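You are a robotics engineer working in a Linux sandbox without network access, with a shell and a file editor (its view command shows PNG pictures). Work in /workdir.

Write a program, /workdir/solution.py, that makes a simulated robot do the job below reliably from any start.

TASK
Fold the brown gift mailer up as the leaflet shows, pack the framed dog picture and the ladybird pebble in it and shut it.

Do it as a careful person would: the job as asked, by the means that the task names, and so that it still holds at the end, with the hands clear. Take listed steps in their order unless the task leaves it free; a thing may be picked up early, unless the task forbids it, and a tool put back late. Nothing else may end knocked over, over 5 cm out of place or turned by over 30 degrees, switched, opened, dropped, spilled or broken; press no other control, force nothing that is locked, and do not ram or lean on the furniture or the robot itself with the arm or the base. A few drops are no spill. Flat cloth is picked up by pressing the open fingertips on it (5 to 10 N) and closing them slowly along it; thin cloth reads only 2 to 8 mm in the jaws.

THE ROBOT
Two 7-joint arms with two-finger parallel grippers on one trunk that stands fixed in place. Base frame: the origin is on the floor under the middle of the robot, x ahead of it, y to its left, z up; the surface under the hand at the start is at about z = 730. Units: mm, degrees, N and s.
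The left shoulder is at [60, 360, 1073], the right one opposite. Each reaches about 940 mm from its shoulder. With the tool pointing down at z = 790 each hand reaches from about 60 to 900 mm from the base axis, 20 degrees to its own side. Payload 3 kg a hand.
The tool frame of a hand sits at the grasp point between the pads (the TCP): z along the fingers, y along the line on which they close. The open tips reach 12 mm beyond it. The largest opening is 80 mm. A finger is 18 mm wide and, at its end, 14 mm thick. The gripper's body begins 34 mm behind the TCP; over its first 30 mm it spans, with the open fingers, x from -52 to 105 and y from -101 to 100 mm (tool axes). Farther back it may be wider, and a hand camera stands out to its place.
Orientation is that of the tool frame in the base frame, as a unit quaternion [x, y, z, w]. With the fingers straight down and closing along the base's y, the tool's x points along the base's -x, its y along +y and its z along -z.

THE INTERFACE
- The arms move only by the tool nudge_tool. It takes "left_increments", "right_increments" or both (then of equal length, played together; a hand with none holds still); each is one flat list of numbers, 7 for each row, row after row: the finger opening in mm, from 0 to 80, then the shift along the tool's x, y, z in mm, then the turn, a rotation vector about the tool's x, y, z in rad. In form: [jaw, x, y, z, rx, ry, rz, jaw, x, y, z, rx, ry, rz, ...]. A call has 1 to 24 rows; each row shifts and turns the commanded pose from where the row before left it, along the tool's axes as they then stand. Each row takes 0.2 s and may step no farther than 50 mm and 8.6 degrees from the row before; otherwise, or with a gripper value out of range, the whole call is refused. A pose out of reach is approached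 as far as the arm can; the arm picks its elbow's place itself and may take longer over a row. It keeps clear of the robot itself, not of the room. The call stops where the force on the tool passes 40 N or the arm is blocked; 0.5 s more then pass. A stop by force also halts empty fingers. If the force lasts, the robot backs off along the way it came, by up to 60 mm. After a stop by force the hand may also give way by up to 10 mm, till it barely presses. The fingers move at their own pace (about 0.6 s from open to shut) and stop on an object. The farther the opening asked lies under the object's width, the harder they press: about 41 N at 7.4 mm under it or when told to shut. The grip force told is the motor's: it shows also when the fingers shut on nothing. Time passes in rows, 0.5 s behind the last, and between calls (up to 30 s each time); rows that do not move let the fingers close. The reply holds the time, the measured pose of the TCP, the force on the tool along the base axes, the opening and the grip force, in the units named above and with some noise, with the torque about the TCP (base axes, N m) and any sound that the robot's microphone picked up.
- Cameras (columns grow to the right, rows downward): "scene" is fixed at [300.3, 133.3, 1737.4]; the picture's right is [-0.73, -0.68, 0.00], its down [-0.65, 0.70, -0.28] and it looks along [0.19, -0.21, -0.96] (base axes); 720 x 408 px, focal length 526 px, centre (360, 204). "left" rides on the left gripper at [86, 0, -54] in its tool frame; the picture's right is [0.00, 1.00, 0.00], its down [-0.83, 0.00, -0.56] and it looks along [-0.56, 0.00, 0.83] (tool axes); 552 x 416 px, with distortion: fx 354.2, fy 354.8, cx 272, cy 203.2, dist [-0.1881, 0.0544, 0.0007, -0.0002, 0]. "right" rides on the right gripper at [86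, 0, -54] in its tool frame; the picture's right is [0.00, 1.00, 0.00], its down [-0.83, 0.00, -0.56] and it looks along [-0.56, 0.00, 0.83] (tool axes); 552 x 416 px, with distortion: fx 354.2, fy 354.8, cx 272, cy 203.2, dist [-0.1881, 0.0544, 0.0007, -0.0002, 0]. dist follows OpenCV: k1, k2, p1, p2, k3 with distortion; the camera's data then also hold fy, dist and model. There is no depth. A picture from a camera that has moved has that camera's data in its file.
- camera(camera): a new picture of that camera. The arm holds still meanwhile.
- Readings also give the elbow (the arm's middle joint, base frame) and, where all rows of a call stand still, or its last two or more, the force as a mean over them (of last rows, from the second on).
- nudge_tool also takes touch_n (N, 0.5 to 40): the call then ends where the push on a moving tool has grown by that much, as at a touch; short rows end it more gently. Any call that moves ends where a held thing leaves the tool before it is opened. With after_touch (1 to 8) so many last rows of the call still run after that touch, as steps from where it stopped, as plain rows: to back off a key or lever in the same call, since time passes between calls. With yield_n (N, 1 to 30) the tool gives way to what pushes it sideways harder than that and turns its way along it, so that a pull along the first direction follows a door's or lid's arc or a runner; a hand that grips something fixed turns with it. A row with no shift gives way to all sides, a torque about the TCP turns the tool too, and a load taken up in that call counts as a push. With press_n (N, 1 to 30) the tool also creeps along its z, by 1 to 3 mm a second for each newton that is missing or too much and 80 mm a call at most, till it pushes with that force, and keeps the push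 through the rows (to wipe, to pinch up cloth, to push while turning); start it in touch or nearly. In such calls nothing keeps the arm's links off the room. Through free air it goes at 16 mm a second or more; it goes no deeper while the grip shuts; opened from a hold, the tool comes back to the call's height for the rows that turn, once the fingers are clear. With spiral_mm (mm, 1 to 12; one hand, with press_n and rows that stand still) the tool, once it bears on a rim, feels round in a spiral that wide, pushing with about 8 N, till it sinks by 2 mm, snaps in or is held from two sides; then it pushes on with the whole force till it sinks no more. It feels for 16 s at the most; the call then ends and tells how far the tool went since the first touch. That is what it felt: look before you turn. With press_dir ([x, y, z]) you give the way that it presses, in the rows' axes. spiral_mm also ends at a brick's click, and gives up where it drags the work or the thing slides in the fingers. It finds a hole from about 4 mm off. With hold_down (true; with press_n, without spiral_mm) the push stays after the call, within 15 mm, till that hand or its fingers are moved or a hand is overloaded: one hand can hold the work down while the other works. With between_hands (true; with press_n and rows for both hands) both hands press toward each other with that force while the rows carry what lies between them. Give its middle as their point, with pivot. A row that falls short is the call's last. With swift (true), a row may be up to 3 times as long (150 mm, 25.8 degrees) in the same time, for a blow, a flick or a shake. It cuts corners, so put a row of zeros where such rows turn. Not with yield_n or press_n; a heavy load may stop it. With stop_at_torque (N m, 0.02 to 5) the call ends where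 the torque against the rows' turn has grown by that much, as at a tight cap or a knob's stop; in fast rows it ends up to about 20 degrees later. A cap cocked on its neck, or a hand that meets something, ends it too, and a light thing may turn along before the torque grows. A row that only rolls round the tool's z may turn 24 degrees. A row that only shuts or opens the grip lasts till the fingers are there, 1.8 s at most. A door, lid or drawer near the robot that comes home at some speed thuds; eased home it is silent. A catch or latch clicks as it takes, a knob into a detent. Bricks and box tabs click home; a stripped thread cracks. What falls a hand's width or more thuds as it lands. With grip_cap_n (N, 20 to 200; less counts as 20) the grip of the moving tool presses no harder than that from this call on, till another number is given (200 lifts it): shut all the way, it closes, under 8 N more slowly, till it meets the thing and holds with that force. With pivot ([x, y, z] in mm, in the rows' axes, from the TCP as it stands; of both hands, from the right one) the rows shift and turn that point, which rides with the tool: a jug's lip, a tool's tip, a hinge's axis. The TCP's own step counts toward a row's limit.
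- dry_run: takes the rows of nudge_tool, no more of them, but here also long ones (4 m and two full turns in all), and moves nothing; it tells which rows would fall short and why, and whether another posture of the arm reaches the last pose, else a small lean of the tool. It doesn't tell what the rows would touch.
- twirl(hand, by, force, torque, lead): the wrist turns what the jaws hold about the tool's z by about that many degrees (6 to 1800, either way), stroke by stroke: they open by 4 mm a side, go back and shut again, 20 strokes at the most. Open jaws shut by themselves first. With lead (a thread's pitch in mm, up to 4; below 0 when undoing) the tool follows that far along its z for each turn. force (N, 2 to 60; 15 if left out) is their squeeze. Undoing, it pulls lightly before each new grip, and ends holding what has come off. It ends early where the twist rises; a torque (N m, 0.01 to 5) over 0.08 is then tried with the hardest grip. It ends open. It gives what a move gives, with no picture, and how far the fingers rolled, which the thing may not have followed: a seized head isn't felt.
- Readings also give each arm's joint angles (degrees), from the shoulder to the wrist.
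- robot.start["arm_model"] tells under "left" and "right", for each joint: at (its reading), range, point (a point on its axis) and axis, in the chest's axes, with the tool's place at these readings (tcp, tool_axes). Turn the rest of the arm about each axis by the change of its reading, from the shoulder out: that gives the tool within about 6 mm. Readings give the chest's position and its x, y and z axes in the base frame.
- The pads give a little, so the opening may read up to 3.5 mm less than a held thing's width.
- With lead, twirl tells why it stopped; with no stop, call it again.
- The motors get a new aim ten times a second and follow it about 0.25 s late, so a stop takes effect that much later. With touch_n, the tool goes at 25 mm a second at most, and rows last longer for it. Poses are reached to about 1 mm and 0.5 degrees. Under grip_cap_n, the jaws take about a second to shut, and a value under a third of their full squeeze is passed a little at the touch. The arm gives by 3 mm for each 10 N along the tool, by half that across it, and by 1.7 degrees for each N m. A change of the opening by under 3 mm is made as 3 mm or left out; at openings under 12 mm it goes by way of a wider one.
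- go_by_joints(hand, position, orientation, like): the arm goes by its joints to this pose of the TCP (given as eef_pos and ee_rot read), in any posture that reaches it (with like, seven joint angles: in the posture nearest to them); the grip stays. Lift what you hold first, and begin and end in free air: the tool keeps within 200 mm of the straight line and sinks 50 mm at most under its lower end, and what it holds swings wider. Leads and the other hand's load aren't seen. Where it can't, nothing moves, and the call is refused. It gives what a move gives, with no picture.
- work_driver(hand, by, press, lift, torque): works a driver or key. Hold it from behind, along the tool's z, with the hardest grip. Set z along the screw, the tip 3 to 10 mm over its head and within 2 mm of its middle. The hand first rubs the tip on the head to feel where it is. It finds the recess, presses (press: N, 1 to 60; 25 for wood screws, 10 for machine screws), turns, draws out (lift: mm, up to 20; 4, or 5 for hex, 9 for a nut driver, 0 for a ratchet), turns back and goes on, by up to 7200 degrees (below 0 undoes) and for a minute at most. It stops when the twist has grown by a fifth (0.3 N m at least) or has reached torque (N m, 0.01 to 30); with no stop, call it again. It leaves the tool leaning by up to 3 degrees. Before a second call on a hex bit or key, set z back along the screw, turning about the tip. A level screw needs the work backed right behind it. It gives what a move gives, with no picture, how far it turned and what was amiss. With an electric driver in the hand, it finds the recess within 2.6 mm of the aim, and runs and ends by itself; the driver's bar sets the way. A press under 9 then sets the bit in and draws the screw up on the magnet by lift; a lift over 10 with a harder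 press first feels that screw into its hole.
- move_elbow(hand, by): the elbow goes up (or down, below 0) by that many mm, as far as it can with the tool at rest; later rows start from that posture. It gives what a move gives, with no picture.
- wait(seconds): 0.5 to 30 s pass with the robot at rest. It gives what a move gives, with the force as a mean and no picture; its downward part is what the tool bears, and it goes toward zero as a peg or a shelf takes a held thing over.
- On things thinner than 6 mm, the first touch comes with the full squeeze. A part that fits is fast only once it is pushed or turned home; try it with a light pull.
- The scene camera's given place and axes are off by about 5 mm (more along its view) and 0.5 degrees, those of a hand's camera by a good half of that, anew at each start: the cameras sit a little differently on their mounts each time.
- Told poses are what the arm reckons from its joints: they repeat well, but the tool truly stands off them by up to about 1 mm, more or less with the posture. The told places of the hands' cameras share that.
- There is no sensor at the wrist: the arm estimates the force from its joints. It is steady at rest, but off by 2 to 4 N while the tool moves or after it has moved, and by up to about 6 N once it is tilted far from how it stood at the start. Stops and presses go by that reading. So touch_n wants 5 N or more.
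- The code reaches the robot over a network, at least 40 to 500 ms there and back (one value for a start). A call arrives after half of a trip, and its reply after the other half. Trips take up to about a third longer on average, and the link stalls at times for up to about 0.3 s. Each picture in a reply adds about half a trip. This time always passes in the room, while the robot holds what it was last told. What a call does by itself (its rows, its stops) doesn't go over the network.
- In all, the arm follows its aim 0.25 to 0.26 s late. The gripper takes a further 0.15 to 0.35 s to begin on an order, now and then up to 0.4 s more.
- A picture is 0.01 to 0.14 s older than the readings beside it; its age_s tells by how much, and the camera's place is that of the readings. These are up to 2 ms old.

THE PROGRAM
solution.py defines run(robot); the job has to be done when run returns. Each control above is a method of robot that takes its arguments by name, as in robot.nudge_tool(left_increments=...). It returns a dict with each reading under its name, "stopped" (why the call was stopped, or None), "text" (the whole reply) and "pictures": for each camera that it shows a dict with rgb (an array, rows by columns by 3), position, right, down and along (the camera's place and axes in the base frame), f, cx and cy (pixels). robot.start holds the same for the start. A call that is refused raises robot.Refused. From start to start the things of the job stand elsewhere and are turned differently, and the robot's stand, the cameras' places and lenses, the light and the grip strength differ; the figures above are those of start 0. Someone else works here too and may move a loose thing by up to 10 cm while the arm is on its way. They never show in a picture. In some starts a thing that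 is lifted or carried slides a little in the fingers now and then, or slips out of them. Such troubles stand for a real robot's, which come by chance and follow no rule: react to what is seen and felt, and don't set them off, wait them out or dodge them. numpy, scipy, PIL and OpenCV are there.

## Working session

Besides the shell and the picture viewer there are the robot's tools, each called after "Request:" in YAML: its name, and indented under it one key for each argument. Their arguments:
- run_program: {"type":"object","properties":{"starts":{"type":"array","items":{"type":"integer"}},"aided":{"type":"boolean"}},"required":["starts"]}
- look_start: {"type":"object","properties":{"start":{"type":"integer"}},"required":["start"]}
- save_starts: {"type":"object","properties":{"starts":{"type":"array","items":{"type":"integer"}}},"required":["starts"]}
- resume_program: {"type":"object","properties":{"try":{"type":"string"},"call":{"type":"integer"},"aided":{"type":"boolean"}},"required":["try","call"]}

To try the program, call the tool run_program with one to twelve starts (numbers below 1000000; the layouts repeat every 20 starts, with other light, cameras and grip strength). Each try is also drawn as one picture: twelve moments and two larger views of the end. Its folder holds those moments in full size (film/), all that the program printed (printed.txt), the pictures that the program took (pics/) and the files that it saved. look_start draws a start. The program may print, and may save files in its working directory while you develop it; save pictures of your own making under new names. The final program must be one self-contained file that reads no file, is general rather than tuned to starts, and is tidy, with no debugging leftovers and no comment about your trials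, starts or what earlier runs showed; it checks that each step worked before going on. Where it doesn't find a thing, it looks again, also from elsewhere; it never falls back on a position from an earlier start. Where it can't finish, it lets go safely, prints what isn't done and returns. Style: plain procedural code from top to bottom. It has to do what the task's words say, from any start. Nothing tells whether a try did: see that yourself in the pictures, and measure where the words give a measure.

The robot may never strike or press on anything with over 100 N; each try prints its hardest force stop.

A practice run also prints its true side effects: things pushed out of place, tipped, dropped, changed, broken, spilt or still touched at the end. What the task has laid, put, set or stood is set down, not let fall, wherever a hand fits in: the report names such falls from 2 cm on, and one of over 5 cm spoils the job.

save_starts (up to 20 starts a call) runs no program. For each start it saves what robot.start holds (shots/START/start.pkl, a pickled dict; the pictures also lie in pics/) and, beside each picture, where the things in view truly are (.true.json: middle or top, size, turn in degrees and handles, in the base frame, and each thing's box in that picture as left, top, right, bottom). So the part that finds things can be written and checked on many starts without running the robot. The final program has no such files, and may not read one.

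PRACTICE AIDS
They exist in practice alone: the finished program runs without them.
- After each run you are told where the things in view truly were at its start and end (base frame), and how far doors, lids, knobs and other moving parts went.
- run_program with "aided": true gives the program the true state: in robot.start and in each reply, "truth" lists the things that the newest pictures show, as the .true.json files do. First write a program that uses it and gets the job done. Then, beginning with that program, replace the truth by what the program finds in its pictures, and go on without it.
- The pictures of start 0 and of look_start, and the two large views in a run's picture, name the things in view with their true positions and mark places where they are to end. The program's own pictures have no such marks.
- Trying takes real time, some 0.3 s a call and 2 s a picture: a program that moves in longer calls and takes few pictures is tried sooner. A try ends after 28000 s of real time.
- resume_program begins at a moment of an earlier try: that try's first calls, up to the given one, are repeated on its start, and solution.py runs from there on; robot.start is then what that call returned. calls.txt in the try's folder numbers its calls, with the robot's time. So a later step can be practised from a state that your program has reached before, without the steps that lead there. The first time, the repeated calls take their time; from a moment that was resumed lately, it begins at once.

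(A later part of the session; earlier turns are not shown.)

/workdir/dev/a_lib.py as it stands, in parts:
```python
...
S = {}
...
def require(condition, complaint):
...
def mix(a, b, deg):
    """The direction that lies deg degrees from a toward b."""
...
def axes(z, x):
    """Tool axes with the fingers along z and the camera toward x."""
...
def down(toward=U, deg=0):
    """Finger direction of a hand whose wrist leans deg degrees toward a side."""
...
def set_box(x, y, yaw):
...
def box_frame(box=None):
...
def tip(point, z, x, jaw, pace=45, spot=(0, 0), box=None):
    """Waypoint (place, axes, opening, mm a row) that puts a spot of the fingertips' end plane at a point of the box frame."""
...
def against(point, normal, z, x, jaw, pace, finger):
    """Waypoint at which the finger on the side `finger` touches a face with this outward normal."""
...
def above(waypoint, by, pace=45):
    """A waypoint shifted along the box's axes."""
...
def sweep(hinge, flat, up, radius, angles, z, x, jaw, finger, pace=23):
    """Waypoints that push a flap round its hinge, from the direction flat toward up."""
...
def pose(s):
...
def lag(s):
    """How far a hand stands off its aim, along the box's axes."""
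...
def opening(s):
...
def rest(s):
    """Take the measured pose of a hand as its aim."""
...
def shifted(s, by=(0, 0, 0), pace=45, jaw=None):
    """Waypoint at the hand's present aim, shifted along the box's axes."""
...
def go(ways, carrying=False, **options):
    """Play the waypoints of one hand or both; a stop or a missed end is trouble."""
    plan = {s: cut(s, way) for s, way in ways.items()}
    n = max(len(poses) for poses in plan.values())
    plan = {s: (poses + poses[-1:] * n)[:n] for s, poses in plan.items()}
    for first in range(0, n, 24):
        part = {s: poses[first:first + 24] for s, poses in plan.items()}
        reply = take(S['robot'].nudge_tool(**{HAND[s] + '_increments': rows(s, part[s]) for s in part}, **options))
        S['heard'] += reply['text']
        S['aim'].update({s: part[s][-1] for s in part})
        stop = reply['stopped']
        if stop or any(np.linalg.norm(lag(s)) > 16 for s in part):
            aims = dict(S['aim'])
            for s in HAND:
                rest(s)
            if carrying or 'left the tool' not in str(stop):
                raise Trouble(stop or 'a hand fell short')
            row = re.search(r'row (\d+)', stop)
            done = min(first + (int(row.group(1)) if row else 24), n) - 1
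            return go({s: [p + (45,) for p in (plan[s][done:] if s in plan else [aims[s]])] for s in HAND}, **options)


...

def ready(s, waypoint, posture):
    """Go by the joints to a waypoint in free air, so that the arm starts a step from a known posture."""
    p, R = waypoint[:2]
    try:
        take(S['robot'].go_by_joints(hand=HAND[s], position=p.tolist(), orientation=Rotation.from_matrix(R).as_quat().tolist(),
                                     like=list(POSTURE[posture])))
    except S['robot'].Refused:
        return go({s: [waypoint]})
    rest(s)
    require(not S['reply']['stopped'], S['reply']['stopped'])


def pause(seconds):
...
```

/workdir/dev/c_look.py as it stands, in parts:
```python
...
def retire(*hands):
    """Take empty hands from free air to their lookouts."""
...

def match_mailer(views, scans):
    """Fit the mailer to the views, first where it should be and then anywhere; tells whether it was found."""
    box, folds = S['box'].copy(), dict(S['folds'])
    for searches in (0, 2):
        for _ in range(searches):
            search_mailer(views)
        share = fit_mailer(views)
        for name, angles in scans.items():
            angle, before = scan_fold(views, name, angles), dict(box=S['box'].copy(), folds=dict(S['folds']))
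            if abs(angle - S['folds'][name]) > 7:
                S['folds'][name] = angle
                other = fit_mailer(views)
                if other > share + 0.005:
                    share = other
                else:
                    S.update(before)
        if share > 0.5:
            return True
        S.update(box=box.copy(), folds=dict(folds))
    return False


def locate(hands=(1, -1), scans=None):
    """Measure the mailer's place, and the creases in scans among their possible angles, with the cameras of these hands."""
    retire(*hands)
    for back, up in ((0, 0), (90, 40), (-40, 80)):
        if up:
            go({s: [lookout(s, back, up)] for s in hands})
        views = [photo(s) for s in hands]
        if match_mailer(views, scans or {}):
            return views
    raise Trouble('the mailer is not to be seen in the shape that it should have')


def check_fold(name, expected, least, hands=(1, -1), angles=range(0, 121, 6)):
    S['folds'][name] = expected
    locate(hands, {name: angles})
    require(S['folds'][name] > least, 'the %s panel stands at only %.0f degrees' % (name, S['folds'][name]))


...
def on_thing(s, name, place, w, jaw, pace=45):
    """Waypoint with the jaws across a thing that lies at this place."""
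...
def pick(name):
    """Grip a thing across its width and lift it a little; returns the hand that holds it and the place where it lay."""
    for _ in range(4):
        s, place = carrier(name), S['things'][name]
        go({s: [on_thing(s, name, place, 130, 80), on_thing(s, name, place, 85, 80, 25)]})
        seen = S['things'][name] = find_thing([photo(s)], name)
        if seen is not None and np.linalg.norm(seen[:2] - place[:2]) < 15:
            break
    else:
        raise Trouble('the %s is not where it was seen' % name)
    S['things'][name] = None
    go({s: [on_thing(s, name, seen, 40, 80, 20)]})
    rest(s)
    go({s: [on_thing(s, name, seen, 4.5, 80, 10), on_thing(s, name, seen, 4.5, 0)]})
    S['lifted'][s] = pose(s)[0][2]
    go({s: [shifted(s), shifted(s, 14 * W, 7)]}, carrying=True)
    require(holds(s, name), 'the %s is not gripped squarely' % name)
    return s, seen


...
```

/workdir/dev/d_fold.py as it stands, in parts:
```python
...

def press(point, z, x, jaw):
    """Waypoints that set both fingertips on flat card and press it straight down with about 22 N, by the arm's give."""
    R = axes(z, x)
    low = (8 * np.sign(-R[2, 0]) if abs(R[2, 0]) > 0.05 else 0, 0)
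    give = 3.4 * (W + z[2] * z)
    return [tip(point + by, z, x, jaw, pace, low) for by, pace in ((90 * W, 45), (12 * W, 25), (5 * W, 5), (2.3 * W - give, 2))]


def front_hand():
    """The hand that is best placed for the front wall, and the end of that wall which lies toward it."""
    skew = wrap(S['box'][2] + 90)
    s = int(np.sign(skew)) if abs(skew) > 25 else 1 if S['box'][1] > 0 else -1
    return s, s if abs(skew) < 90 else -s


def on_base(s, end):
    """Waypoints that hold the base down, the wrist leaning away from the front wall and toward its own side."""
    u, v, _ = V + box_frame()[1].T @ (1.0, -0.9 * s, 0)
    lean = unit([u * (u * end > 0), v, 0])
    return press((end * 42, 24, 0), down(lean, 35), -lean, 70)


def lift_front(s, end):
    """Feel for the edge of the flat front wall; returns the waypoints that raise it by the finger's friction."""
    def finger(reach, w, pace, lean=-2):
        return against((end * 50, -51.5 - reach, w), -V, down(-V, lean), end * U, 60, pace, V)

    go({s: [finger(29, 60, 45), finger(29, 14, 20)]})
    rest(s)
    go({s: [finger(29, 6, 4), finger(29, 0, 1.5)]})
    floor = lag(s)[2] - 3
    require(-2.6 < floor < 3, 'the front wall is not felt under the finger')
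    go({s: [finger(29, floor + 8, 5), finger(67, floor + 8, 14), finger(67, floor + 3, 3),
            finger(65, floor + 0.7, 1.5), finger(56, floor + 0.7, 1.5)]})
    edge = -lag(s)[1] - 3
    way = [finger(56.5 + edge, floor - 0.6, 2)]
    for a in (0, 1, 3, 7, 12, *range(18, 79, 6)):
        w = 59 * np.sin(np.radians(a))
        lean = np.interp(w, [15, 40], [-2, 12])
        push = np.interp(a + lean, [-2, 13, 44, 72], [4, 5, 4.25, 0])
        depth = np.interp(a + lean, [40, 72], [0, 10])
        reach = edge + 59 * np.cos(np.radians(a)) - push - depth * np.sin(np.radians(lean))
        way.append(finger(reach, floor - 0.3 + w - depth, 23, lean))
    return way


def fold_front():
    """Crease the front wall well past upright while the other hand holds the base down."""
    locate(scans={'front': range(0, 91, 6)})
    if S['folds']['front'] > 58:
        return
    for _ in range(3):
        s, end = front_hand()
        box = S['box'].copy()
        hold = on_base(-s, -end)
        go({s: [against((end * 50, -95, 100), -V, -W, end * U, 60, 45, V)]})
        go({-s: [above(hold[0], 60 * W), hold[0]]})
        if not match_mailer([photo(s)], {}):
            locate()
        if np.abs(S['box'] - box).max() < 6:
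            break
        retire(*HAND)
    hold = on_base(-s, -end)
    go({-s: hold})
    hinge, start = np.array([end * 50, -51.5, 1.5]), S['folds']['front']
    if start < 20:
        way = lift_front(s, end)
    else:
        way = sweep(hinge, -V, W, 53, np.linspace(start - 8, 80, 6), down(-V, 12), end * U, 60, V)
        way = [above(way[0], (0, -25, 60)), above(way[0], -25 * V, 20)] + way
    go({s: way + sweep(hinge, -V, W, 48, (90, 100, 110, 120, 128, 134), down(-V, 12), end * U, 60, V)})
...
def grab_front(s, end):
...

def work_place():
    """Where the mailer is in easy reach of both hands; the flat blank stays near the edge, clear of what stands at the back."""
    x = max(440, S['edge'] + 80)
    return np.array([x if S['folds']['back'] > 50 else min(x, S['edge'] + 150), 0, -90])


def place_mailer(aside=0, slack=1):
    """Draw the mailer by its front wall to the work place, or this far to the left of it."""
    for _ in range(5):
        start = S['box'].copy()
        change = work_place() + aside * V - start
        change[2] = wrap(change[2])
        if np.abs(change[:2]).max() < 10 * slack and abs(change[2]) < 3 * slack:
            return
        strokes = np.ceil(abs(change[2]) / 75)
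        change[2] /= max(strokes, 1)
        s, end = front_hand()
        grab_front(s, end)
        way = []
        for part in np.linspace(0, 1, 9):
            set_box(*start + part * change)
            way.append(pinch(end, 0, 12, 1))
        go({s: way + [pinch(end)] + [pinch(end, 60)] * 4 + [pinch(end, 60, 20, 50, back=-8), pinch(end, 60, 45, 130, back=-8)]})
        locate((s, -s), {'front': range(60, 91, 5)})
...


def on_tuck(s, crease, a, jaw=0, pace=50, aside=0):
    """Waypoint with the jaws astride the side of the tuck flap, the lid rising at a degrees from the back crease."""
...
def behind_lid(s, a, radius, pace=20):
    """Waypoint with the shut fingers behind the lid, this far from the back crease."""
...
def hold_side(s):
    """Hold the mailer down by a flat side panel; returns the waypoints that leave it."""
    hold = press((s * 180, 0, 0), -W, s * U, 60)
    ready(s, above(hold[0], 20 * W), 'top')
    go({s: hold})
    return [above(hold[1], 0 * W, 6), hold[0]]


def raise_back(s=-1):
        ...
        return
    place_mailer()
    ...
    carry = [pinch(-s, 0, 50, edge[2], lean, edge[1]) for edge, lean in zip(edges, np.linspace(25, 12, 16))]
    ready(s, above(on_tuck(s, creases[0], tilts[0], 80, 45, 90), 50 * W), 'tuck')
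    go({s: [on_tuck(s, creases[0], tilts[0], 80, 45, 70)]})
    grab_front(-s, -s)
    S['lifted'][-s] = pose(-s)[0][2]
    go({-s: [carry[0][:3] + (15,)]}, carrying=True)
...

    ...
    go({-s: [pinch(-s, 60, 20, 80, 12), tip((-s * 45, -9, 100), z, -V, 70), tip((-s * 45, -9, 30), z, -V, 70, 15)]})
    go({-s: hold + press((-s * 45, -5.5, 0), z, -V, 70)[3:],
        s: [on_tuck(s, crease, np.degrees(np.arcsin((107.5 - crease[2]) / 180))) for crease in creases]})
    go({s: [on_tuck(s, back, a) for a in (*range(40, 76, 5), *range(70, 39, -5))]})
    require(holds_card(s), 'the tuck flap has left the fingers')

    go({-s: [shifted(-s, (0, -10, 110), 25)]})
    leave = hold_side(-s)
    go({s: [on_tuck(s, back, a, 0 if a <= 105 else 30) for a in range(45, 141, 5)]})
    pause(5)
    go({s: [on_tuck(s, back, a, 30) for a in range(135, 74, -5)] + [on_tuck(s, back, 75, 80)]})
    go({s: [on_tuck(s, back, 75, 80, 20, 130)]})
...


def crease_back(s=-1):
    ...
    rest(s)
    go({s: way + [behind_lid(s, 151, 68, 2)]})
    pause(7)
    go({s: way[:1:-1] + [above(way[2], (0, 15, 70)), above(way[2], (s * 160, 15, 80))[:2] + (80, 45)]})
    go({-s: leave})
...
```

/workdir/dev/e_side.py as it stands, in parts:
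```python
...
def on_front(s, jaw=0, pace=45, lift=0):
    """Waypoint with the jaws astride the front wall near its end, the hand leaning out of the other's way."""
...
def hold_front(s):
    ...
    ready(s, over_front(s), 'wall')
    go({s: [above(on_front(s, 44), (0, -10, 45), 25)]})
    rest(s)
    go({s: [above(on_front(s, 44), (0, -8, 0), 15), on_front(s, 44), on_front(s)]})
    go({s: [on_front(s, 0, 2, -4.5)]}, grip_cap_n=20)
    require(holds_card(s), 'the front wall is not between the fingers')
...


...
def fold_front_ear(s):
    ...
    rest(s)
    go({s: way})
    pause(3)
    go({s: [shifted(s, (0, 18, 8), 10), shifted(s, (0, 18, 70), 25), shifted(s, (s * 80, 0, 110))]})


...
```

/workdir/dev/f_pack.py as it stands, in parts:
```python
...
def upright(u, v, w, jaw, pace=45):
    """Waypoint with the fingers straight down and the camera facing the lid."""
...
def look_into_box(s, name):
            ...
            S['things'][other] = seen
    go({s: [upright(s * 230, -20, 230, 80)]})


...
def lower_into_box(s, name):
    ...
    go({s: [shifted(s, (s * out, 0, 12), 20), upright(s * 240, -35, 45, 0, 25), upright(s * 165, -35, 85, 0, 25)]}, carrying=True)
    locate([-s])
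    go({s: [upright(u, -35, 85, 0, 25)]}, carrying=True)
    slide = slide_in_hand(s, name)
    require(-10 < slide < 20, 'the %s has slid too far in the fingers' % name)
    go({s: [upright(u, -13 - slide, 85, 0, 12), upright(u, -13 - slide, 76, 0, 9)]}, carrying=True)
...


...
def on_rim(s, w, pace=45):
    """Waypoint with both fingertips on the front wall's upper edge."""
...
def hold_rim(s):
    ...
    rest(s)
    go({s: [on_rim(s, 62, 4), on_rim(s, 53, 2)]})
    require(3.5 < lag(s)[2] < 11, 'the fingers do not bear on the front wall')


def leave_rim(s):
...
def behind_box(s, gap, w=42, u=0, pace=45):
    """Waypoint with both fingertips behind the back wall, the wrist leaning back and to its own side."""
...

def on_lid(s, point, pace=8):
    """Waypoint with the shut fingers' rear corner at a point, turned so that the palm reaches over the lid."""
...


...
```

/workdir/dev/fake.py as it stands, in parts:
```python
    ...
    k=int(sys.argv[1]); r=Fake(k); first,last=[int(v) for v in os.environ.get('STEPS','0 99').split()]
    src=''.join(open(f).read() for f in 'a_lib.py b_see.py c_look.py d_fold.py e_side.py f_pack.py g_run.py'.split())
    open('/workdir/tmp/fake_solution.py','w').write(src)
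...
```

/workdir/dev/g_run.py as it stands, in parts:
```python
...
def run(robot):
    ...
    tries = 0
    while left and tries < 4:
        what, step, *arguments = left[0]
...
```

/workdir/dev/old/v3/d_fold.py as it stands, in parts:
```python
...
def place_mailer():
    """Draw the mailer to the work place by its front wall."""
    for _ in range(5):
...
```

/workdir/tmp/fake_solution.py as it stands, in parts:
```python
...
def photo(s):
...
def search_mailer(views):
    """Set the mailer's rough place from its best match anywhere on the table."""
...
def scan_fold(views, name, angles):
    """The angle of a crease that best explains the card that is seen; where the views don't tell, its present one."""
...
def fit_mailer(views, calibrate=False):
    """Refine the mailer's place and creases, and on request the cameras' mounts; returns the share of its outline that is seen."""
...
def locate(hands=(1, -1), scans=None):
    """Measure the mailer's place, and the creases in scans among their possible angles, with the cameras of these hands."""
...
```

Request:
resume_program:
  try: "058_start115"
  call: 324
  aided: true

```text
start 115: the program ran to its end; ended at 747 s after 27 calls; force stops 0; side effects: gift box front is still touched; gift box lid is still touched; picture: runs/062_start115/film.png
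truly, at the start (base frame, mm): brown gift mailer middle [446.0, 128.0, 731.0], turned -88.0 degrees; framed dog picture middle [557.0, -169.0, 738.0], turned -133.0 degrees; brown gift mailer inside top [450.0, 128.0, 733.0], turned -88.0 degrees; ladybird pebble middle [576.0, 378.0, 740.0], turned -99.0 degrees; brown gift mailer right inner wall middle [451.0, -50.0, 731.0], turned to -0.0 degrees (shut 90.0, open 0.0); brown gift mailer right wall top middle [450.0, -18.0, 731.0], turned to -0.0 degrees (shut 90.0, open 0.0); brown gift mailer right outer wall middle [449.0, 15.0, 731.0], turned to -0.0 degrees (shut 90.0, open 0.0); brown gift mailer right back ear middle [528.0, 28.0, 731.0], turned to 0.0 degrees (shut 90.0, open 0.0); brown gift mailer right front ear middle [369.0, 23.0, 731.0], turned to -0.0 degrees (shut 90.0, open 0.0); brown gift mailer right lid wing middle [609.0, 39.0, 731.0], turned to 0.0 degrees (shut 90.0, open 0.0); brown gift mailer left inner wall middle [440.0, 305.0, 731.0], turned to -0.0 degrees (shut 90.0, open 0.0); brown gift mailer left back ear middle [522.0, 232.0, 731.0], turned to 0.0 degrees (shut 90.0, open 0.0); brown gift mailer left wall top middle [441.0, 273.0, 731.0], turned to -0.0 degrees (shut 90.0, open 0.0); brown gift mailer left lid wing middle [603.0, 226.0, 731.0], turned to 0.0 degrees (shut 90.0, open 0.0); brown gift mailer back wall middle [527.0, 130.0, 731.0], turned to -0.0 degrees (shut 90.0, open 0.0); yellow painted t-shirt middle [746.0, 459.0, 762.0], its own corners (two of the hem, then the upper outer ends) [[667.0, 455.0, 731.0], [739.0, 463.0, 731.0], [795.0, 361.0, 731.0], [691.0, 536.0, 731.0]], the middle of its top edge [830.0, 437.0, 735.0], 20% lying open
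truly, at the end (base frame, mm): brown gift mailer middle [441.0, -2.0, 731.0], turned -92.0 degrees; brown gift mailer inside top [445.0, -3.0, 733.0], turned -92.0 degrees; brown gift mailer back wall middle [492.0, -5.0, 761.0], turned to 90.7 degrees (shut 90.0, open 0.0); brown gift mailer front wall middle [389.0, 0.0, 761.0], turned to 89.4 degrees (shut 90.0, open 0.0); brown gift mailer lid middle [442.0, -3.0, 789.0], turned to 90.5 degrees (shut 90.0, open 0.0); brown gift mailer left back ear middle [473.0, 76.0, 759.0], turned to 89.4 degrees (shut 90.0, open 0.0); brown gift mailer right back ear middle [466.0, -84.0, 759.0], turned to 89.4 degrees (shut 90.0, open 0.0); brown gift mailer left outer wall middle [445.0, 81.0, 761.0], turned to 89.5 degrees (shut 90.0, open 0.0); brown gift mailer right lid wing middle [439.0, -73.0, 768.0], turned to 94.8 degrees (shut 90.0, open 0.0); brown gift mailer right wall top middle [438.0, -83.0, 791.0], turned to 89.0 degrees (shut 90.0, open 0.0); brown gift mailer right outer wall middle [438.0, -86.0, 761.0], turned to 89.5 degrees (shut 90.0, open 0.0); mailer leaflet middle [847.0, 116.0, 863.0], turned -97.0 degrees; teal painting smock middle [749.0, -267.0, 754.0], its own corners (two of the hem, then the upper outer ends) [[762.0, -171.0, 735.0], [837.0, -353.0, 733.0], [773.0, -310.0, 738.0], [694.0, -273.0, 733.0]], the middle of its top edge [815.0, -243.0, 731.0], 20% lying open
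truly, parts that move: brown gift mailer right inner wall turns from 90 (shut) to 0 (open) degrees: -0 at the start, -0 to 90.3 on the way, 90.3 at the end; brown gift mailer right wall top turns from 90 (shut) to 0 (open) degrees: -0 at the start, -0 to 89.1 on the way, 89 at the end; brown gift mailer right outer wall turns from 90 (shut) to 0 (open) degrees: -0 at the start, -0 to 89.5 on the way, 89.5 at the end; brown gift mailer right back ear turns from 90 (shut) to 0 (open) degrees: 0 at the start, 0 to 89.5 on the way, 89.4 at the end; brown gift mailer right front ear turns from 90 (shut) to 0 (open) degrees: -0 at the start, -0 to -0 on the way, -0 at the end; brown gift mailer right lid wing turns from 90 (shut) to 0 (open) degrees: 0 at the start, 0 to 94.8 on the way, 94.8 at the end; brown gift mailer left inner wall turns from 90 (shut) to 0 (open) degrees: -0 at the start, -0 to 90.4 on the way, 90.4 at the end; brown gift mailer left back ear turns from 90 (shut) to 0 (open) degrees: 0 at the start, 0 to 89.5 on the way, 89.4 at the end
1 [-28.2 -54.7 101.2] F [1 0 2] [ 0 -4 -1] front=90.2 lid=40.6 tuck=102.3
2 [-28.2 -54.5  95.5] F [1 0 2] [ 0 -3 -1] front=90.2 lid=43.2 tuck=105.7
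3 [-28.2 -55.3  89.6] F [ 2 -1  4] [ 0 -3 -1] front=90.2 lid=46.3 tuck=107.3
4 [-28.1 -54.   84.8] F [1 0 4] [-1 -3 -1] front=90.2 lid=48.9 tuck=110.8
5 [-27.6 -54.   79.4] F [ 2 -4  6] [-1 -1 -1] front=90.2 lid=53.9 tuck=110.8
6 [-27.8 -54.8  75.4] F [ 2 -3  5] [-1 -1 -1] front=90.2 lid=56.4 tuck=110.2
7 [-28.3 -56.1  71.3] F [ 3 -4  7] [-1  0 -1] front=90.2 lid=59.4 tuck=108.8
8 [-28.3 -58.6  65.1] F [ 2 -6  5] [-1  1 -1] front=90.2 lid=63.8 tuck=105.1
9 [-28.1 -60.2  65. ] F [ 1 -1  5] [-1 -1 -2] front=90.0 lid=63.8 tuck=105.0
10 [-27.8 -63.5  64.8] F [2 2 2] [-1 -4 -2] front=89.5 lid=64.3 tuck=104.6
11 [-27.8 -65.6  64.4] F [2 2 3] [-1 -4 -2] front=89.3 lid=64.5 tuck=104.5
12 [-28.1 -69.   64.4] F [1 2 3] [-1 -4 -2] front=89.3 lid=64.7 tuck=104.4
13 [-27.8 -70.1  60.4] F [1 1 3] [-1 -4 -2] front=89.1 lid=67.2 tuck=103.5
14 [-27.4 -69.8  58. ] F [1 1 5] [-1 -4 -2] front=89.1 lid=68.8 tuck=103.0
15 [-27.3 -70.1  53.7] F [1 0 4] [-1 -4 -2] front=89.1 lid=71.3 tuck=102.2
16 [-28.  -71.3  49.2] F [1 0 3] [-1 -4 -2] front=89.2 lid=73.6 tuck=101.3
19 [-27.2 -74.9  35.1] F [1 2 1] [-1 -4 -2] front=89.3 lid=79.5 tuck=98.2
22 [-28.4 -77.4  22.4] F [3 1 2] [-1 -4 -2] front=89.3 lid=85.3 tuck=93.9
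25 [-28.1 -77.3  17.4] F [1 1 3] [-1 -4 -2] front=89.3 lid=88.3 tuck=91.2
```

```bash
cd /workdir/dev; cat /workdir/tmp/mont.py; cat vt.py; grep -h "slide picture" -B1 /workdir/runs/058_start100/trace.txt | cut -c1-60; python3 /workdir/tmp/mont.py 2 058_start105:272 058_start100:$(grep -h "slide_in_hand" /workdir/runs/058_start100/trace.txt | head -1 | cut -d' ' -f1 | tr -d '#')
```

```text
import sys,cv2,numpy as np
sys.path.insert(0,'/workdir/dev')
from vt import *
def mont(items,out,cols=2,w=552):
    ims=[]
    for run,n in items:
        L=logged(run); e=L[n]; im=cv2.imread(e['file']); im=cv2.resize(im,(w,int(w*416/552)))
        cv2.putText(im,'%s #%d'%(run,n),(4,16),0,0.5,(0,0,255),1); ims.append(im)
    while len(ims)%cols: ims.append(np.zeros_like(ims[0]))
    cv2.imwrite(out,np.vstack([np.hstack(ims[i:i+cols]) for i in range(0,len(ims),cols)]))
if __name__=='__main__':
    mont([(a.split(':')[0],int(a.split(':')[1])) for a in sys.argv[2:]],'/workdir/tmp/m.png',int(sys.argv[1]))
"""Offline vision helpers: exec the library and load logged pictures."""
import sys,glob,pickle,json,time,numpy as np,cv2
import vis
from model import layouts
exec(open('/workdir/dev/a_lib.py').read()+open('/workdir/dev/b_see.py').read())
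np.set_printoptions(precision=1, suppress=True, linewidth=170)
def reset():
    S.update(folds=dict.fromkeys(PANELS,0.0),things={},mount={n:np.zeros(6) for n in HAND.values()}); set_box(470,0,-90)
def lv(path):
    c=vis.load(path); v=view_of('left' if 'left' in path.split('/')[-1] else 'right',c); v['pic']=c; return v
def shown(v):
    p=v['pic']; K=np.array([[p['f'],0,p['cx']],[0,p['fy'],p['cy']],[0,0,1]])
    g=cv2.initUndistortRectifyMap(K,p['dist'],None,v['lens'],(660,480),cv2.CV_32FC1)
    return np.ascontiguousarray(cv2.remap(p['rgb'],*g,cv2.INTER_LINEAR)[:,:,::-1])
def draw(v,k=1):
    im=cv2.resize(shown(v),None,fx=k,fy=k,interpolation=cv2.INTER_CUBIC)
    for q in silhouette(v)[2]: cv2.circle(im,tuple(np.round(((q+.5)*k-.5)*16).astype(int)),16,(255,0,0),-1,cv2.LINE_AA,4)
    for q in find_edges(v,3)[0][3]: cv2.circle(im,tuple(np.round(((q+.5)*k-.5)*16).astype(int)),12,(0,255,0),-1,cv2.LINE_AA,4)
    return im
CEN={'':(0,0),'front wall':(0,-81),'back wall':(0,81),'lid':(0,161),'tuck flap':(0,236)}
def flat_truth(things):
    """sub-mm pose of the flat blank from the rounded part centres"""
    T={t['name'][18:]:t for t in things if t['name'].startswith('brown') and 'centre' in t}
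    if '' not in T: return None
    ref=dict(CEN)
    for s,n in HAND.items():
        for k,(u,v) in {'outer wall':(113,0),'wall top':(146,0),'inner wall':(177.6,0),'front ear':(102.4,-79.7),'back ear':(102.4,79.7),'lid wing':(93.3,160.2)}.items(): ref[n+' '+k]=(s*u,v)
    ks=[k for k in ref if k in T and abs(T[k]['centre'][2]-731)<1.5]
    A=np.array([ref[k] for k in ks],float); B=np.array([T[k]['centre'][:2] for k in ks],float)
    f=lambda b:(b[:2]+A@turn(W,b[2])[:2,:2].T-B).ravel()
    r=least_squares(f,[*T['']['centre'][:2],T['']['yaw']]); return r.x,np.abs(r.fun).max()
FULL={'front':'front wall','back':'back wall','lid':'lid','tuck':'tuck flap',**{h+' '+a:h+' '+b for h in ('left','right') for a,b in (('front ear','front ear'),('back ear','back ear'),('outer','outer wall'),('top','wall top'),('inner','inner wall'),('wing','lid wing'))}}
def logged(run):
    """the log's entries with their picture files"""
    d=glob.glob('/workdir/runs/%s*'%run)[0]; L=pickle.load(open(d+'/log.pkl','rb'))
    files=sorted(f for f in glob.glob(d+'/pics/*.png') if not f.split('/')[-1].startswith('000_'))
    assert len(files)==len(L),(len(files),len(L))
    for e,f in zip(L,files): e['file']=f
    return {e['n']:e for e in L}
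def restore(e):
    import copy
    S.update({k:copy.deepcopy(e[k]) for k in ('box','folds','locked','mount','things')})
def true_folds(*es):
    T={t['name'][18:]:t for e in es for t in e['truth']}
    return {k:T[v]['now'] for k,v in FULL.items() if v in T and 'now' in T[v]}
def cardmap(v): return cv2.cvtColor(((v['card']+1)*127).astype(np.uint8),cv2.COLOR_GRAY2BGR)
#249 cam right pack:1136>lower_into_box:1094>slide_in_hand:1
   slide picture -1.1
```

View /workdir/tmp/m.png

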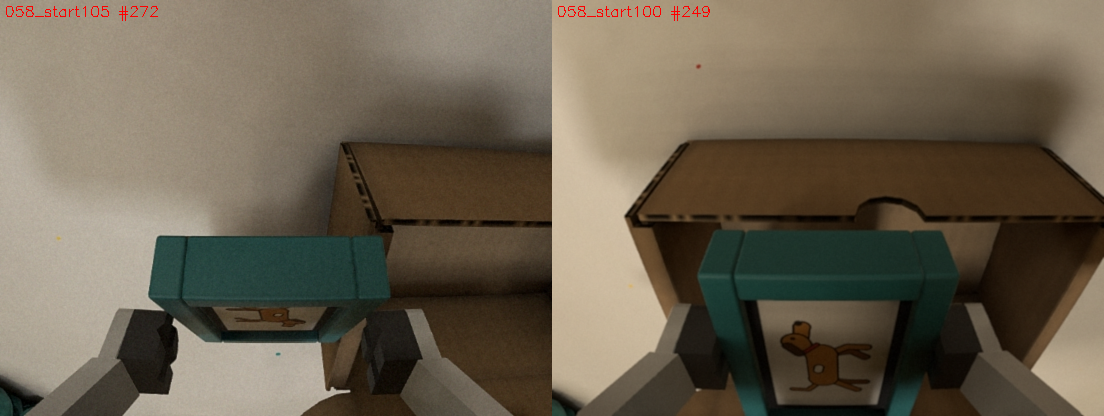

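```bash
cd /workdir/runs; grep -h "left the tool" 058_*/trace.txt | awk '{print $4}' | sort | uniq -c; python3 - <<'EOF'
import glob,re,collections
D=collections.defaultdict(list)
for f in glob.glob('/workdir/runs/058_*/trace.txt'):
    L=open(f).read().split('\n'); w=None
    for i,l in enumerate(L):
        if ' cam ' in l and l.startswith('#'): w=re.sub(r'>locate.*|>photo.*','',l.split()[3])
        if l.startswith('   fit') and not L[i+1].startswith('   fit'): D[w].append(float(l.split()[1]))
for k,v in sorted(D.items()): print(k,len(v),min(v),round(sum(v)/len(v),2))
EOF
cp -r /workdir/dev /workdir/tmp/dev_v4 2>/dev/null; mkdir -p /workdir/dev/old/v4; cp /workdir/dev/[a-g]_*.py /workdir/dev/old/v4/
```

```text
      2 fold_side:1050>close_side:1028
     36 fold_side:1050>close_side:1029
      3 fold_side:1050>close_side:1031
      4 fold_side:1050>close_side:1034
      2 pack:1136>lower_into_box:1091
      2 the
crease_back:876 10 0.73 0.86
crease_back:877>place_mailer:805 3 0.86 0.89
crease_back:888>check_fold:573 9 0.67 0.85
fold_ears:958 18 0.68 0.84
fold_ears:960>hold_front:913 18 0.54 0.7
fold_ears:965 18 0.75 0.84
fold_front:734 15 0.83 0.93
fold_front:743 15 0.04 0.46
fold_front:744 5 0.9 0.93
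fold_front:761>check_fold:573 14 0.85 0.93
fold_side:1042 18 0.75 0.87
fold_side:1043>place_mailer:805 2 0.86 0.86
fold_side:1044>hold_front:913 18 0.69 0.77
fold_side:1049>check_fold:573 19 0.5 0.64
fold_tuck:1176 8 0.82 0.88
fold_tuck:1193>check_fold:573 8 0.81 0.85
fold_wing:1207 16 0.71 0.82
fold_wing:1219>check_fold:573 16 0.71 0.8
pack:1126 22 0.81 0.88
pack:1136>lower_into_box:1092 17 0.85 0.91
raise_back:832 9 0.83 0.91
raise_back:835>place_mailer:805 9 0.88 0.93
raise_back:871>check_fold:573 9 0.78 0.88
shut_lid:1235 11 0.69 0.8
shut_lid:1255 7 0.54 0.72
survey:583 10 0.87 0.93
```

```bash
cd /workdir/dev; python3 - <<'EOF'
import re
def sub(f,a,b,n=1):
    s=open(f).read(); assert s.count(a)>=1,(f,a); assert n==0 or s.count(a)==n,(f,a,s.count(a)); open(f,'w').write(s.replace(a,b))

# ---- a_lib
sub('a_lib.py',"        if stop or any(np.linalg.norm(lag(s)) > 16 for s in part):",
 "        if stop or ('press_n' not in options and any(np.linalg.norm(lag(s)) > 16 for s in part)):")
sub('a_lib.py','''def ready(s, waypoint, posture):''','''def push(s, way, force, toward, **options):
    """Play waypoints while the hand keeps up a force along a direction of the box frame."""
    go({s: way}, press_n=force, press_dir=(S['aim'][s][1].T @ box_frame()[1] @ toward).tolist(), **options)
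    rest(s)


def bear_down(s, force):
    """Let a hand that is about to touch press down, and keep that up till it is moved."""
    push(s, [shifted(s)] * 10, force, -W, hold_down=True)


def ready(s, waypoint, posture):''')

# ---- c_look
s=open('c_look.py').read()
a=s.index('def match_mailer'); b=s.index('def locate')
s=s[:a]+'''def estimate():
    return dict(box=S['box'].copy(), folds=dict(S['folds']))


def match_mailer(views, scans):
    """Fit the mailer to the views, first where it should be and then anywhere; tells whether it was found."""
    box, folds = S['box'].copy(), dict(S['folds'])
    best, found = 0.42, estimate()
    for searches in (0, 2):
        S.update(box=box.copy(), folds=dict(folds))
        for _ in range(searches):
            search_mailer(views)
        share = fit_mailer(views)
        for name, angles in scans.items():
            angle, before = scan_fold(views, name, angles), estimate()
            if abs(angle - S['folds'][name]) > 7:
                S['folds'][name] = angle
                other = fit_mailer(views)
                if other > share + 0.005:
                    share = other
                else:
                    S.update(before)
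        if share > best:
            best, found = share, estimate()
        if best > 0.6:
            break
    S.update(found)
    return best > 0.42


'''+s[b:]
s=s.replace('''def check_fold(name''','''def confirm(s):
    """Look with the free hand s whether the mailer still lies where the other is about to work on it."""
    before = estimate()
    retire(s)
    match_mailer([photo(s)], {})
    require(np.abs(S['box'] - before['box']).max() < 8, 'the mailer has been moved')
    S.update(before)


def check_fold(name''')
s=s.replace('''    go({s: [on_thing(s, name, seen, 4.5, 80, 10), on_thing(s, name, seen, 4.5, 0)]})
    S['lifted'][s] = pose(s)[0][2]
    go({s: [shifted(s), shifted(s, 14 * W, 7)]}, carrying=True)
''','''    go({s: [on_thing(s, name, seen, 4.5, 80, 5)]}, touch_n=12)
    go({s: [shifted(s, jaw=0)]})
    S['lifted'][s] = pose(s)[0][2]
    go({s: [shifted(s), shifted(s, 14 * W, 7)]}, carrying=True)
''')
open('c_look.py','w').write(s)

# ---- d_fold
s=open('d_fold.py').read()
a=s.index('def press('); b=s.index('def front_hand')
s=s[:a]+'''def land(point, z, x, jaw):
    """Waypoints that bring both fingertips down to just over flat card."""
    R = axes(z, x)
    low = (8 * np.sign(-R[2, 0]) if abs(R[2, 0]) > 0.05 else 0, 0)
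    return [tip(point + w * W, z, x, jaw, pace, low) for w, pace in ((90, 45), (12, 25), (5, 5))]


'''+s[b:]
s=s.replace('"""Waypoints that hold the base down, the wrist','"""Waypoints onto the base, the wrist').replace('return press((end * 42, 24, 0)','return land((end * 42, 24, 0)')
a=s.index('def lift_front'); b=s.index('def work_place')
s=s[:a]+'''def lift_front(s, end):
    """Push against the edge of the flat front wall and raise it by the finger's friction."""
    def finger(reach, w, pace, lean=-2):
        return against((end * 50, -51.5 - reach, w), -V, down(-V, lean), end * U, 60, pace, V)

    go({s: [finger(29, 60, 45), finger(29, 14, 20)]})
    rest(s)
    go({s: [finger(29, 6, 4), finger(29, 0, 1.5)]})
    floor = lag(s)[2] - 3
    require(-2.6 < floor < 3, 'the front wall is not felt under the finger')
    go({s: [finger(29, floor + 8, 5), finger(67, floor + 8, 14), finger(67, floor + 3, 3),
            finger(65, floor + 0.7, 1.5), finger(59, floor + 0.2, 1.5)]})
    way = []
    for a in (0, 0, 0, 0, 1, 3, 7, 12, *range(18, 61, 6)):
        w = 59 * np.sin(np.radians(a))
        lean, depth = np.interp(w, [15, 40], [-2, 12]), np.interp(a, [35, 60], [0, 10])
        reach = 59 * np.cos(np.radians(a)) - np.interp(a, [0, 24], [0, 2]) - depth * np.sin(np.radians(lean))
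        way.append(finger(reach, floor - 0.3 + w - depth, 23, lean))
    push(s, way, 12, V)


def fold_front():
    """Crease the front wall well past upright while the other hand holds the base down."""
    locate(scans={'front': range(0, 91, 6)})
    start = S['folds']['front']
    if start > 58:
        return
    s, end = front_hand()
    hold = on_base(-s, -end)
    go({-s: [above(hold[0], 60 * W)] + hold})
    bear_down(-s, 26)
    confirm(s)
    go({s: [against((end * 50, -95, 110), -V, -W, end * U, 60, 45, V)]})
    hinge, z = np.array([end * 50, -51.5, 1.5]), down(-V, 12)
    if start < 20:
        lift_front(s, end)
    else:
        way = sweep(hinge, -V, W, 53, np.linspace(start - 8, 80, 6), z, end * U, 60, V)
        go({s: [above(way[0], (0, -25, 60)), above(way[0], -25 * V, 20)] + way})
    go({s: sweep(hinge, -V, W, 48, (90, 100, 110, 120, 128, 134), z, end * U, 60, V)})
    pause(12)
    go({s: [shifted(s, (0, -20, 25), 12), shifted(s, (0, -45, 50), 20), shifted(s, (end * 50, -45, 130))]})
    retire(s)
    go({-s: [shifted(-s, 15 * W, 6), hold[0]]})
    check_fold('front', 75, 58)


def pinch(end, jaw=0, pace=45, up=0, lean=0, back=0):
    """Waypoint with the jaws astride the upright front wall, which is raised by up and leans forward."""
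    z = down(-V, lean)
    return tip(end * 40 * U + (back - 51.5) * V + (1.5 + up) * W - 22.5 * z, z, end * U, jaw, pace)


def on_wall(end, shut, pace=45, up=0):
    """Waypoint with the jaws astride the wall by which the mailer is moved: a locked side, or else the front."""
    if S['locked']:
        return tip((end * 80, -22, 40 + up), -W, -V, 0 if shut else 40, pace)
    return pinch(end, 0 if shut else 60, pace, up, 8, -5 * (up > 10))


def holds_card(s):
    return 1.2 < opening(s) < 11


def grab_wall(s, end):
    go({s: [on_wall(end, False, 45, 130), on_wall(end, False, 30, 50)]})
    confirm(-s)
    rest(s)
    go({s: [on_wall(end, False, 15, 11), on_wall(end, False, 15), on_wall(end, True)]})
    go({s: [shifted(s)]})
    require(holds_card(s), 'the wall is not between the fingers')


'''+s[b:]
s=s.replace('"""Draw the mailer by its front wall to the work place','"""Draw the mailer to the work place')
s=s.replace('''        s, end = front_hand()
        grab_front(s, end)
        way = []
        for part in np.linspace(0, 1, 9):
            set_box(*start + part * change)
            way.append(pinch(end, 0, 12, 1))
        go({s: way + [pinch(end)] + [pinch(end, 60)] * 4 + [pinch(end, 60, 20, 50, back=-8), pinch(end, 60, 45, 130, back=-8)]})
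        locate((s, -s), {'front': range(60, 91, 5)})
''','''        s, end = front_hand()
        if S['locked']:
            s = end = 1 if 'right outer' in S['locked'] and start[1] < 0 else -1
        grab_wall(s, end)
        way = []
        for part in np.linspace(0, 1, 9):
            set_box(*start + part * change)
            way.append(on_wall(end, True, 12, 1))
        go({s: way + [on_wall(end, True)] + [on_wall(end, False)] * 4 + [on_wall(end, False, 20, 50), on_wall(end, False, 45, 130)]})
        locate(scans={} if S['locked'] else {'front': range(60, 91, 5)})
''')
s=s.replace('''    hold = press((s * 180, 0, 0), -W, s * U, 60)
    ready(s, above(hold[0], 20 * W), 'top')
    go({s: hold})
    return [above(hold[1], 0 * W, 6), hold[0]]
''','''    hold = land((s * 180, 0, 0), -W, s * U, 60)
    ready(s, above(hold[0], 20 * W), 'top')
    go({s: hold})
    bear_down(s, 22)
    return [shifted(s, 15 * W, 6), hold[0]]
''')
s=s.replace('''    ready(s, above(on_tuck(s, creases[0], tilts[0], 80, 45, 90), 50 * W), 'tuck')
    go({s: [on_tuck(s, creases[0], tilts[0], 80, 45, 70)]})
    grab_front(-s, -s)
''','''    grab_wall(-s, -s)
    ready(s, above(on_tuck(s, creases[0], tilts[0], 80, 45, 90), 50 * W), 'tuck')
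    go({s: [on_tuck(s, creases[0], tilts[0], 80, 45, 70)]})
''')
s=s.replace('''    go({-s: hold + press((-s * 45, -5.5, 0), z, -V, 70)[3:],
        s: [on_tuck(s, crease, np.degrees(np.arcsin((107.5 - crease[2]) / 180))) for crease in creases]})
''','''    go({-s: hold, s: [on_tuck(s, crease, np.degrees(np.arcsin((107.5 - crease[2]) / 180))) for crease in creases]})
    bear_down(-s, 22)
''')
s=s.replace('''    leave = hold_side(-s)
    path = [(a, 180) for a in np.linspace(S['folds']['back'] - 15, 122, 10)] + [(130, 165), (138, 130), (144, 100), (148, 68)]
''','''    leave = hold_side(-s)
    confirm(s)
    path = [(a, 180) for a in np.linspace(S['folds']['back'] - 15, 122, 10)] + [(130, 165), (138, 130), (144, 100), (144, 68)]
''')
s=s.replace('''    go({s: way + [behind_lid(s, 151, 68, 2)]})
    pause(7)
''','''    go({s: way})
    push(s, [shifted(s)] * 12, 15, mix(V, W, 235))
    pause(5)
''')
open('d_fold.py','w').write(s)

# ---- e_side
sub('e_side.py','''    go({s: [above(on_front(s, 44), (0, -10, 45), 25)]})
    rest(s)
''','''    go({s: [above(on_front(s, 44), (0, -10, 45), 25)]})
    confirm(-s)
    rest(s)
''')

# ---- f_pack
sub('f_pack.py','''    go({s: [upright(s * 230, -20, 230, 80)]})
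''','''    go({s: [upright(s * 70, -15, 270, 80)]})
    retire(s)
''')
sub('f_pack.py','''    locate([-s])
    go({s: [upright(u, -35, 85, 0, 25)]}, carrying=True)
''','''    locate([-s])
    go({s: [upright(u, -35, 85, 0, 25)]}, carrying=True)
    confirm(-s)
''')
sub('f_pack.py','''    rest(s)
    go({s: [on_rim(s, 62, 4), on_rim(s, 53, 2)]})
    require(3.5 < lag(s)[2] < 11, 'the fingers do not bear on the front wall')
''','''    confirm(-s)
    rest(s)
    go({s: [on_rim(s, 62, 4), on_rim(s, 53, 2)]})
    require(3.5 < lag(s)[2] < 11, 'the fingers do not bear on the front wall')
''')
s=open('f_pack.py').read()
a=s.index('def on_lid')
s=s[:a]+'''def on_lid(s, point, pace=8, lean=0):
    """Waypoint with the shut fingers' rear corner at a point, turned so that the palm reaches over the lid and leaning onto it."""
    return tip(np.asarray(point) - s * 22 * U, down(s * U, lean), mix(-V, s * U, 30), 0, pace, (-8, -s * 12))


def shut_lid(s=-1):
    """Draw the lid down by the tuck flap, guide that inside the front wall and press the lid home, against the other hand."""
    locate(scans={'lid': range(0, 91, 6), 'tuck': range(40, 101, 6)})
    start = S['folds']['lid']
    way = []
    for lid, tuck in ((3, min(S['folds']['tuck'], 80)), (8, 85), (20, 94), (42, 96), (50, 104), (56, 111), (61, 110), (65, 107)):
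        lid = max(lid, min(start, 50))
        point = 52.5 * V + 60.5 * W + 99.5 * mix(W, -V, lid) + 40 * mix(W, -V, lid + tuck) + 1.5 * mix(W, -V, lid + tuck - 90)
        way.append(on_lid(s, point, lean=np.interp(lid, [44, 56], [0, 8])))
    ready(s, tip((s * 150, -60, 240), -W, mix(-V, s * U, 30), 0), 'side')
    go({s: [tip((s * 10, -60, 215), -W, mix(-V, s * U, 30), 0), above(way[0], 35 * W), above(way[0], 8 * W, 15)]})
    confirm(-s)
    ready(-s, behind_box(-s, 25, 150, 220), 'behind')
    rest(s)
    go({s: way[:4]})
    go({-s: [behind_box(-s, 25, 70, 80), behind_box(-s, 20)]})
    rest(-s)
    go({-s: [behind_box(-s, 0, pace=5)]})
    go({s: way[4:] + [on_lid(s, (0, -57, 63), 4, 8), on_lid(s, (0, -58, 52), 4, 8), on_lid(s, (0, -65, 22), 5), on_lid(s, (0, -65, 13), 2)]})
    pause(3)
    go({s: [on_lid(s, (0, -67, 25), 3), on_lid(s, (0, -75, 110), 20), tip((s * 200, -40, 160), -W, -V, 80)]})
    go({-s: [behind_box(-s, 20, pace=8), behind_box(-s, 25, 130, 60), behind_box(-s, 25, 150, 200)]})
    S['folds'].update(lid=90.0, tuck=90.0)
    locate(scans={'lid': range(0, 91, 3), 'tuck': range(40, 101, 6)})
    require(S['folds']['lid'] > 84 and S['folds']['tuck'] > 75, 'the lid is not shut')
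'''
open('f_pack.py','w').write(s)
sub('g_run.py','tries < 4','tries < 5')
EOF
grep -n "press(\|grab_front" *.py; for k in 13 12 14 9; do (STEPS="0 99" python3 fake.py $k > /workdir/tmp/fk$k.txt 2>&1 &) ; done; sleep 100; tail -n 30 /workdir/tmp/fk13.txt | cut -c1-250; nproc
```

```text
start 13 calls 282 rows 1747
2
```

```bash
sleep 20; tail -n 30 /workdir/tmp/fk*.txt | cut -c1-250; sed -n 1,46p /workdir/dev/model.py
```

```text
==> /workdir/tmp/fk12.txt <==
start 12 calls 292 rows 1807

==> /workdir/tmp/fk13.txt <==
start 13 calls 282 rows 1747

==> /workdir/tmp/fk14.txt <==
start 14 calls 283 rows 1764

==> /workdir/tmp/fk9.txt <==
start 9 calls 289 rows 1796
"""Offline mailer panels (mailer frame)."""
import numpy as np, cv2, json
from kin import *
def _rot(a,d): return Rot.from_rotvec(np.array(a,float)*np.radians(d)).as_matrix()
def rectp(u0,u1,v0,v1): return [(u0,v0),(u1,v0),(u1,v1),(u0,v1)]
PAN={'base':(None,None,None,rectp(-83,83,-51.5,51.5)),
 'front':('base',(0,-51.5),(-1,0,0),rectp(-81,81,-110.5,-51.5)),
 'back':('base',(0,51.5),(1,0,0),rectp(-81,81,51.5,110.5)),
 'lid':('back',(0,110.5),(1,0,0),rectp(-72,72,110.5,210)),
 'tuck':('lid',(0,210),(1,0,0),[(-67,210),(67,210),(67,248),(55,261),(-55,261),(-67,248)])}
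for s,n in ((1,'R'),(-1,'L')):
    m=lambda P:[(s*u,v) for u,v in P]; ax=(0,-s,0)
    PAN['fear'+n]=('front',(s*80,0),ax,m([(80,-54),(128,-54),(128,-92),(103,-107),(80,-108)]))
    PAN['bear'+n]=('back',(s*80,0),ax,m([(80,54),(128,54),(128,92),(103,107),(80,108)]))
    PAN['outer'+n]=('base',(s*83,0),ax,m(rectp(83,142,-52.5,52.5)))
    PAN['top'+n]=('outer'+n,(s*142,0),ax,m(rectp(142,149,-50,50)))
    PAN['inner'+n]=('top'+n,(s*149,0),ax,m([(149,-49),(206.5,-46),(206.5,46),(149,49)]))
    PAN['wing'+n]=('lid',(s*72,0),ax,m([(72,112),(100,125),(115,140),(122,155),(122,186),(72,203)]))
def _pts(poly):
    P=np.array(poly,float); out=[seg(a,b,int(np.linalg.norm(a-b)/4)+2) for a,b in zip(P,np.roll(P,-1,0))]
    g=np.stack(np.meshgrid(np.arange(P[:,0].min(),P[:,0].max(),7),np.arange(P[:,1].min(),P[:,1].max(),7)),-1).reshape(-1,2)
    out.append(np.array([q for q in g if cv2.pointPolygonTest(P.astype(np.float32),tuple(q),False)>0]).reshape(-1,2))
    Q=np.vstack(out); return np.c_[Q,np.full(len(Q),1.5)]
PTS={k:_pts(v[3]) for k,v in PAN.items()}
def place(name,ang,P=None):
    P=PTS[name] if P is None else P
    while PAN[name][0]:
        par,o,ax,_=PAN[name]; o=np.array([*o,1.5]); P=(P-o)@_rot(ax,ang.get(name,0)).T+o; name=par
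    return P
def clear(p,R,jaw,ang,skip=()):
    """(distance, panel, hand part), sorted; pose in the mailer frame"""
    out=[]
    for k in PAN:
        D=hand_dist(place(k,ang),p,R,jaw).min(0)-1.5
        for j,d in enumerate(D):
            if (k,NAMES[j]) not in skip and k not in skip: out.append((round(float(d),1),k,NAMES[j]))
    P=hand_points(p,R,jaw); out.append((round(float(P[:,2].min()),1),'table',''))
    return sorted(out)
def layouts():
    L=[]
    for s in range(20):
        seen={}
        for c in ('scene','left','right'):
            for t in json.load(open(f'/workdir/shots/{s}/pics/000_{c}.true.json'))['things']: seen[t['name']]=t
        L.append(seen)
    return L
```

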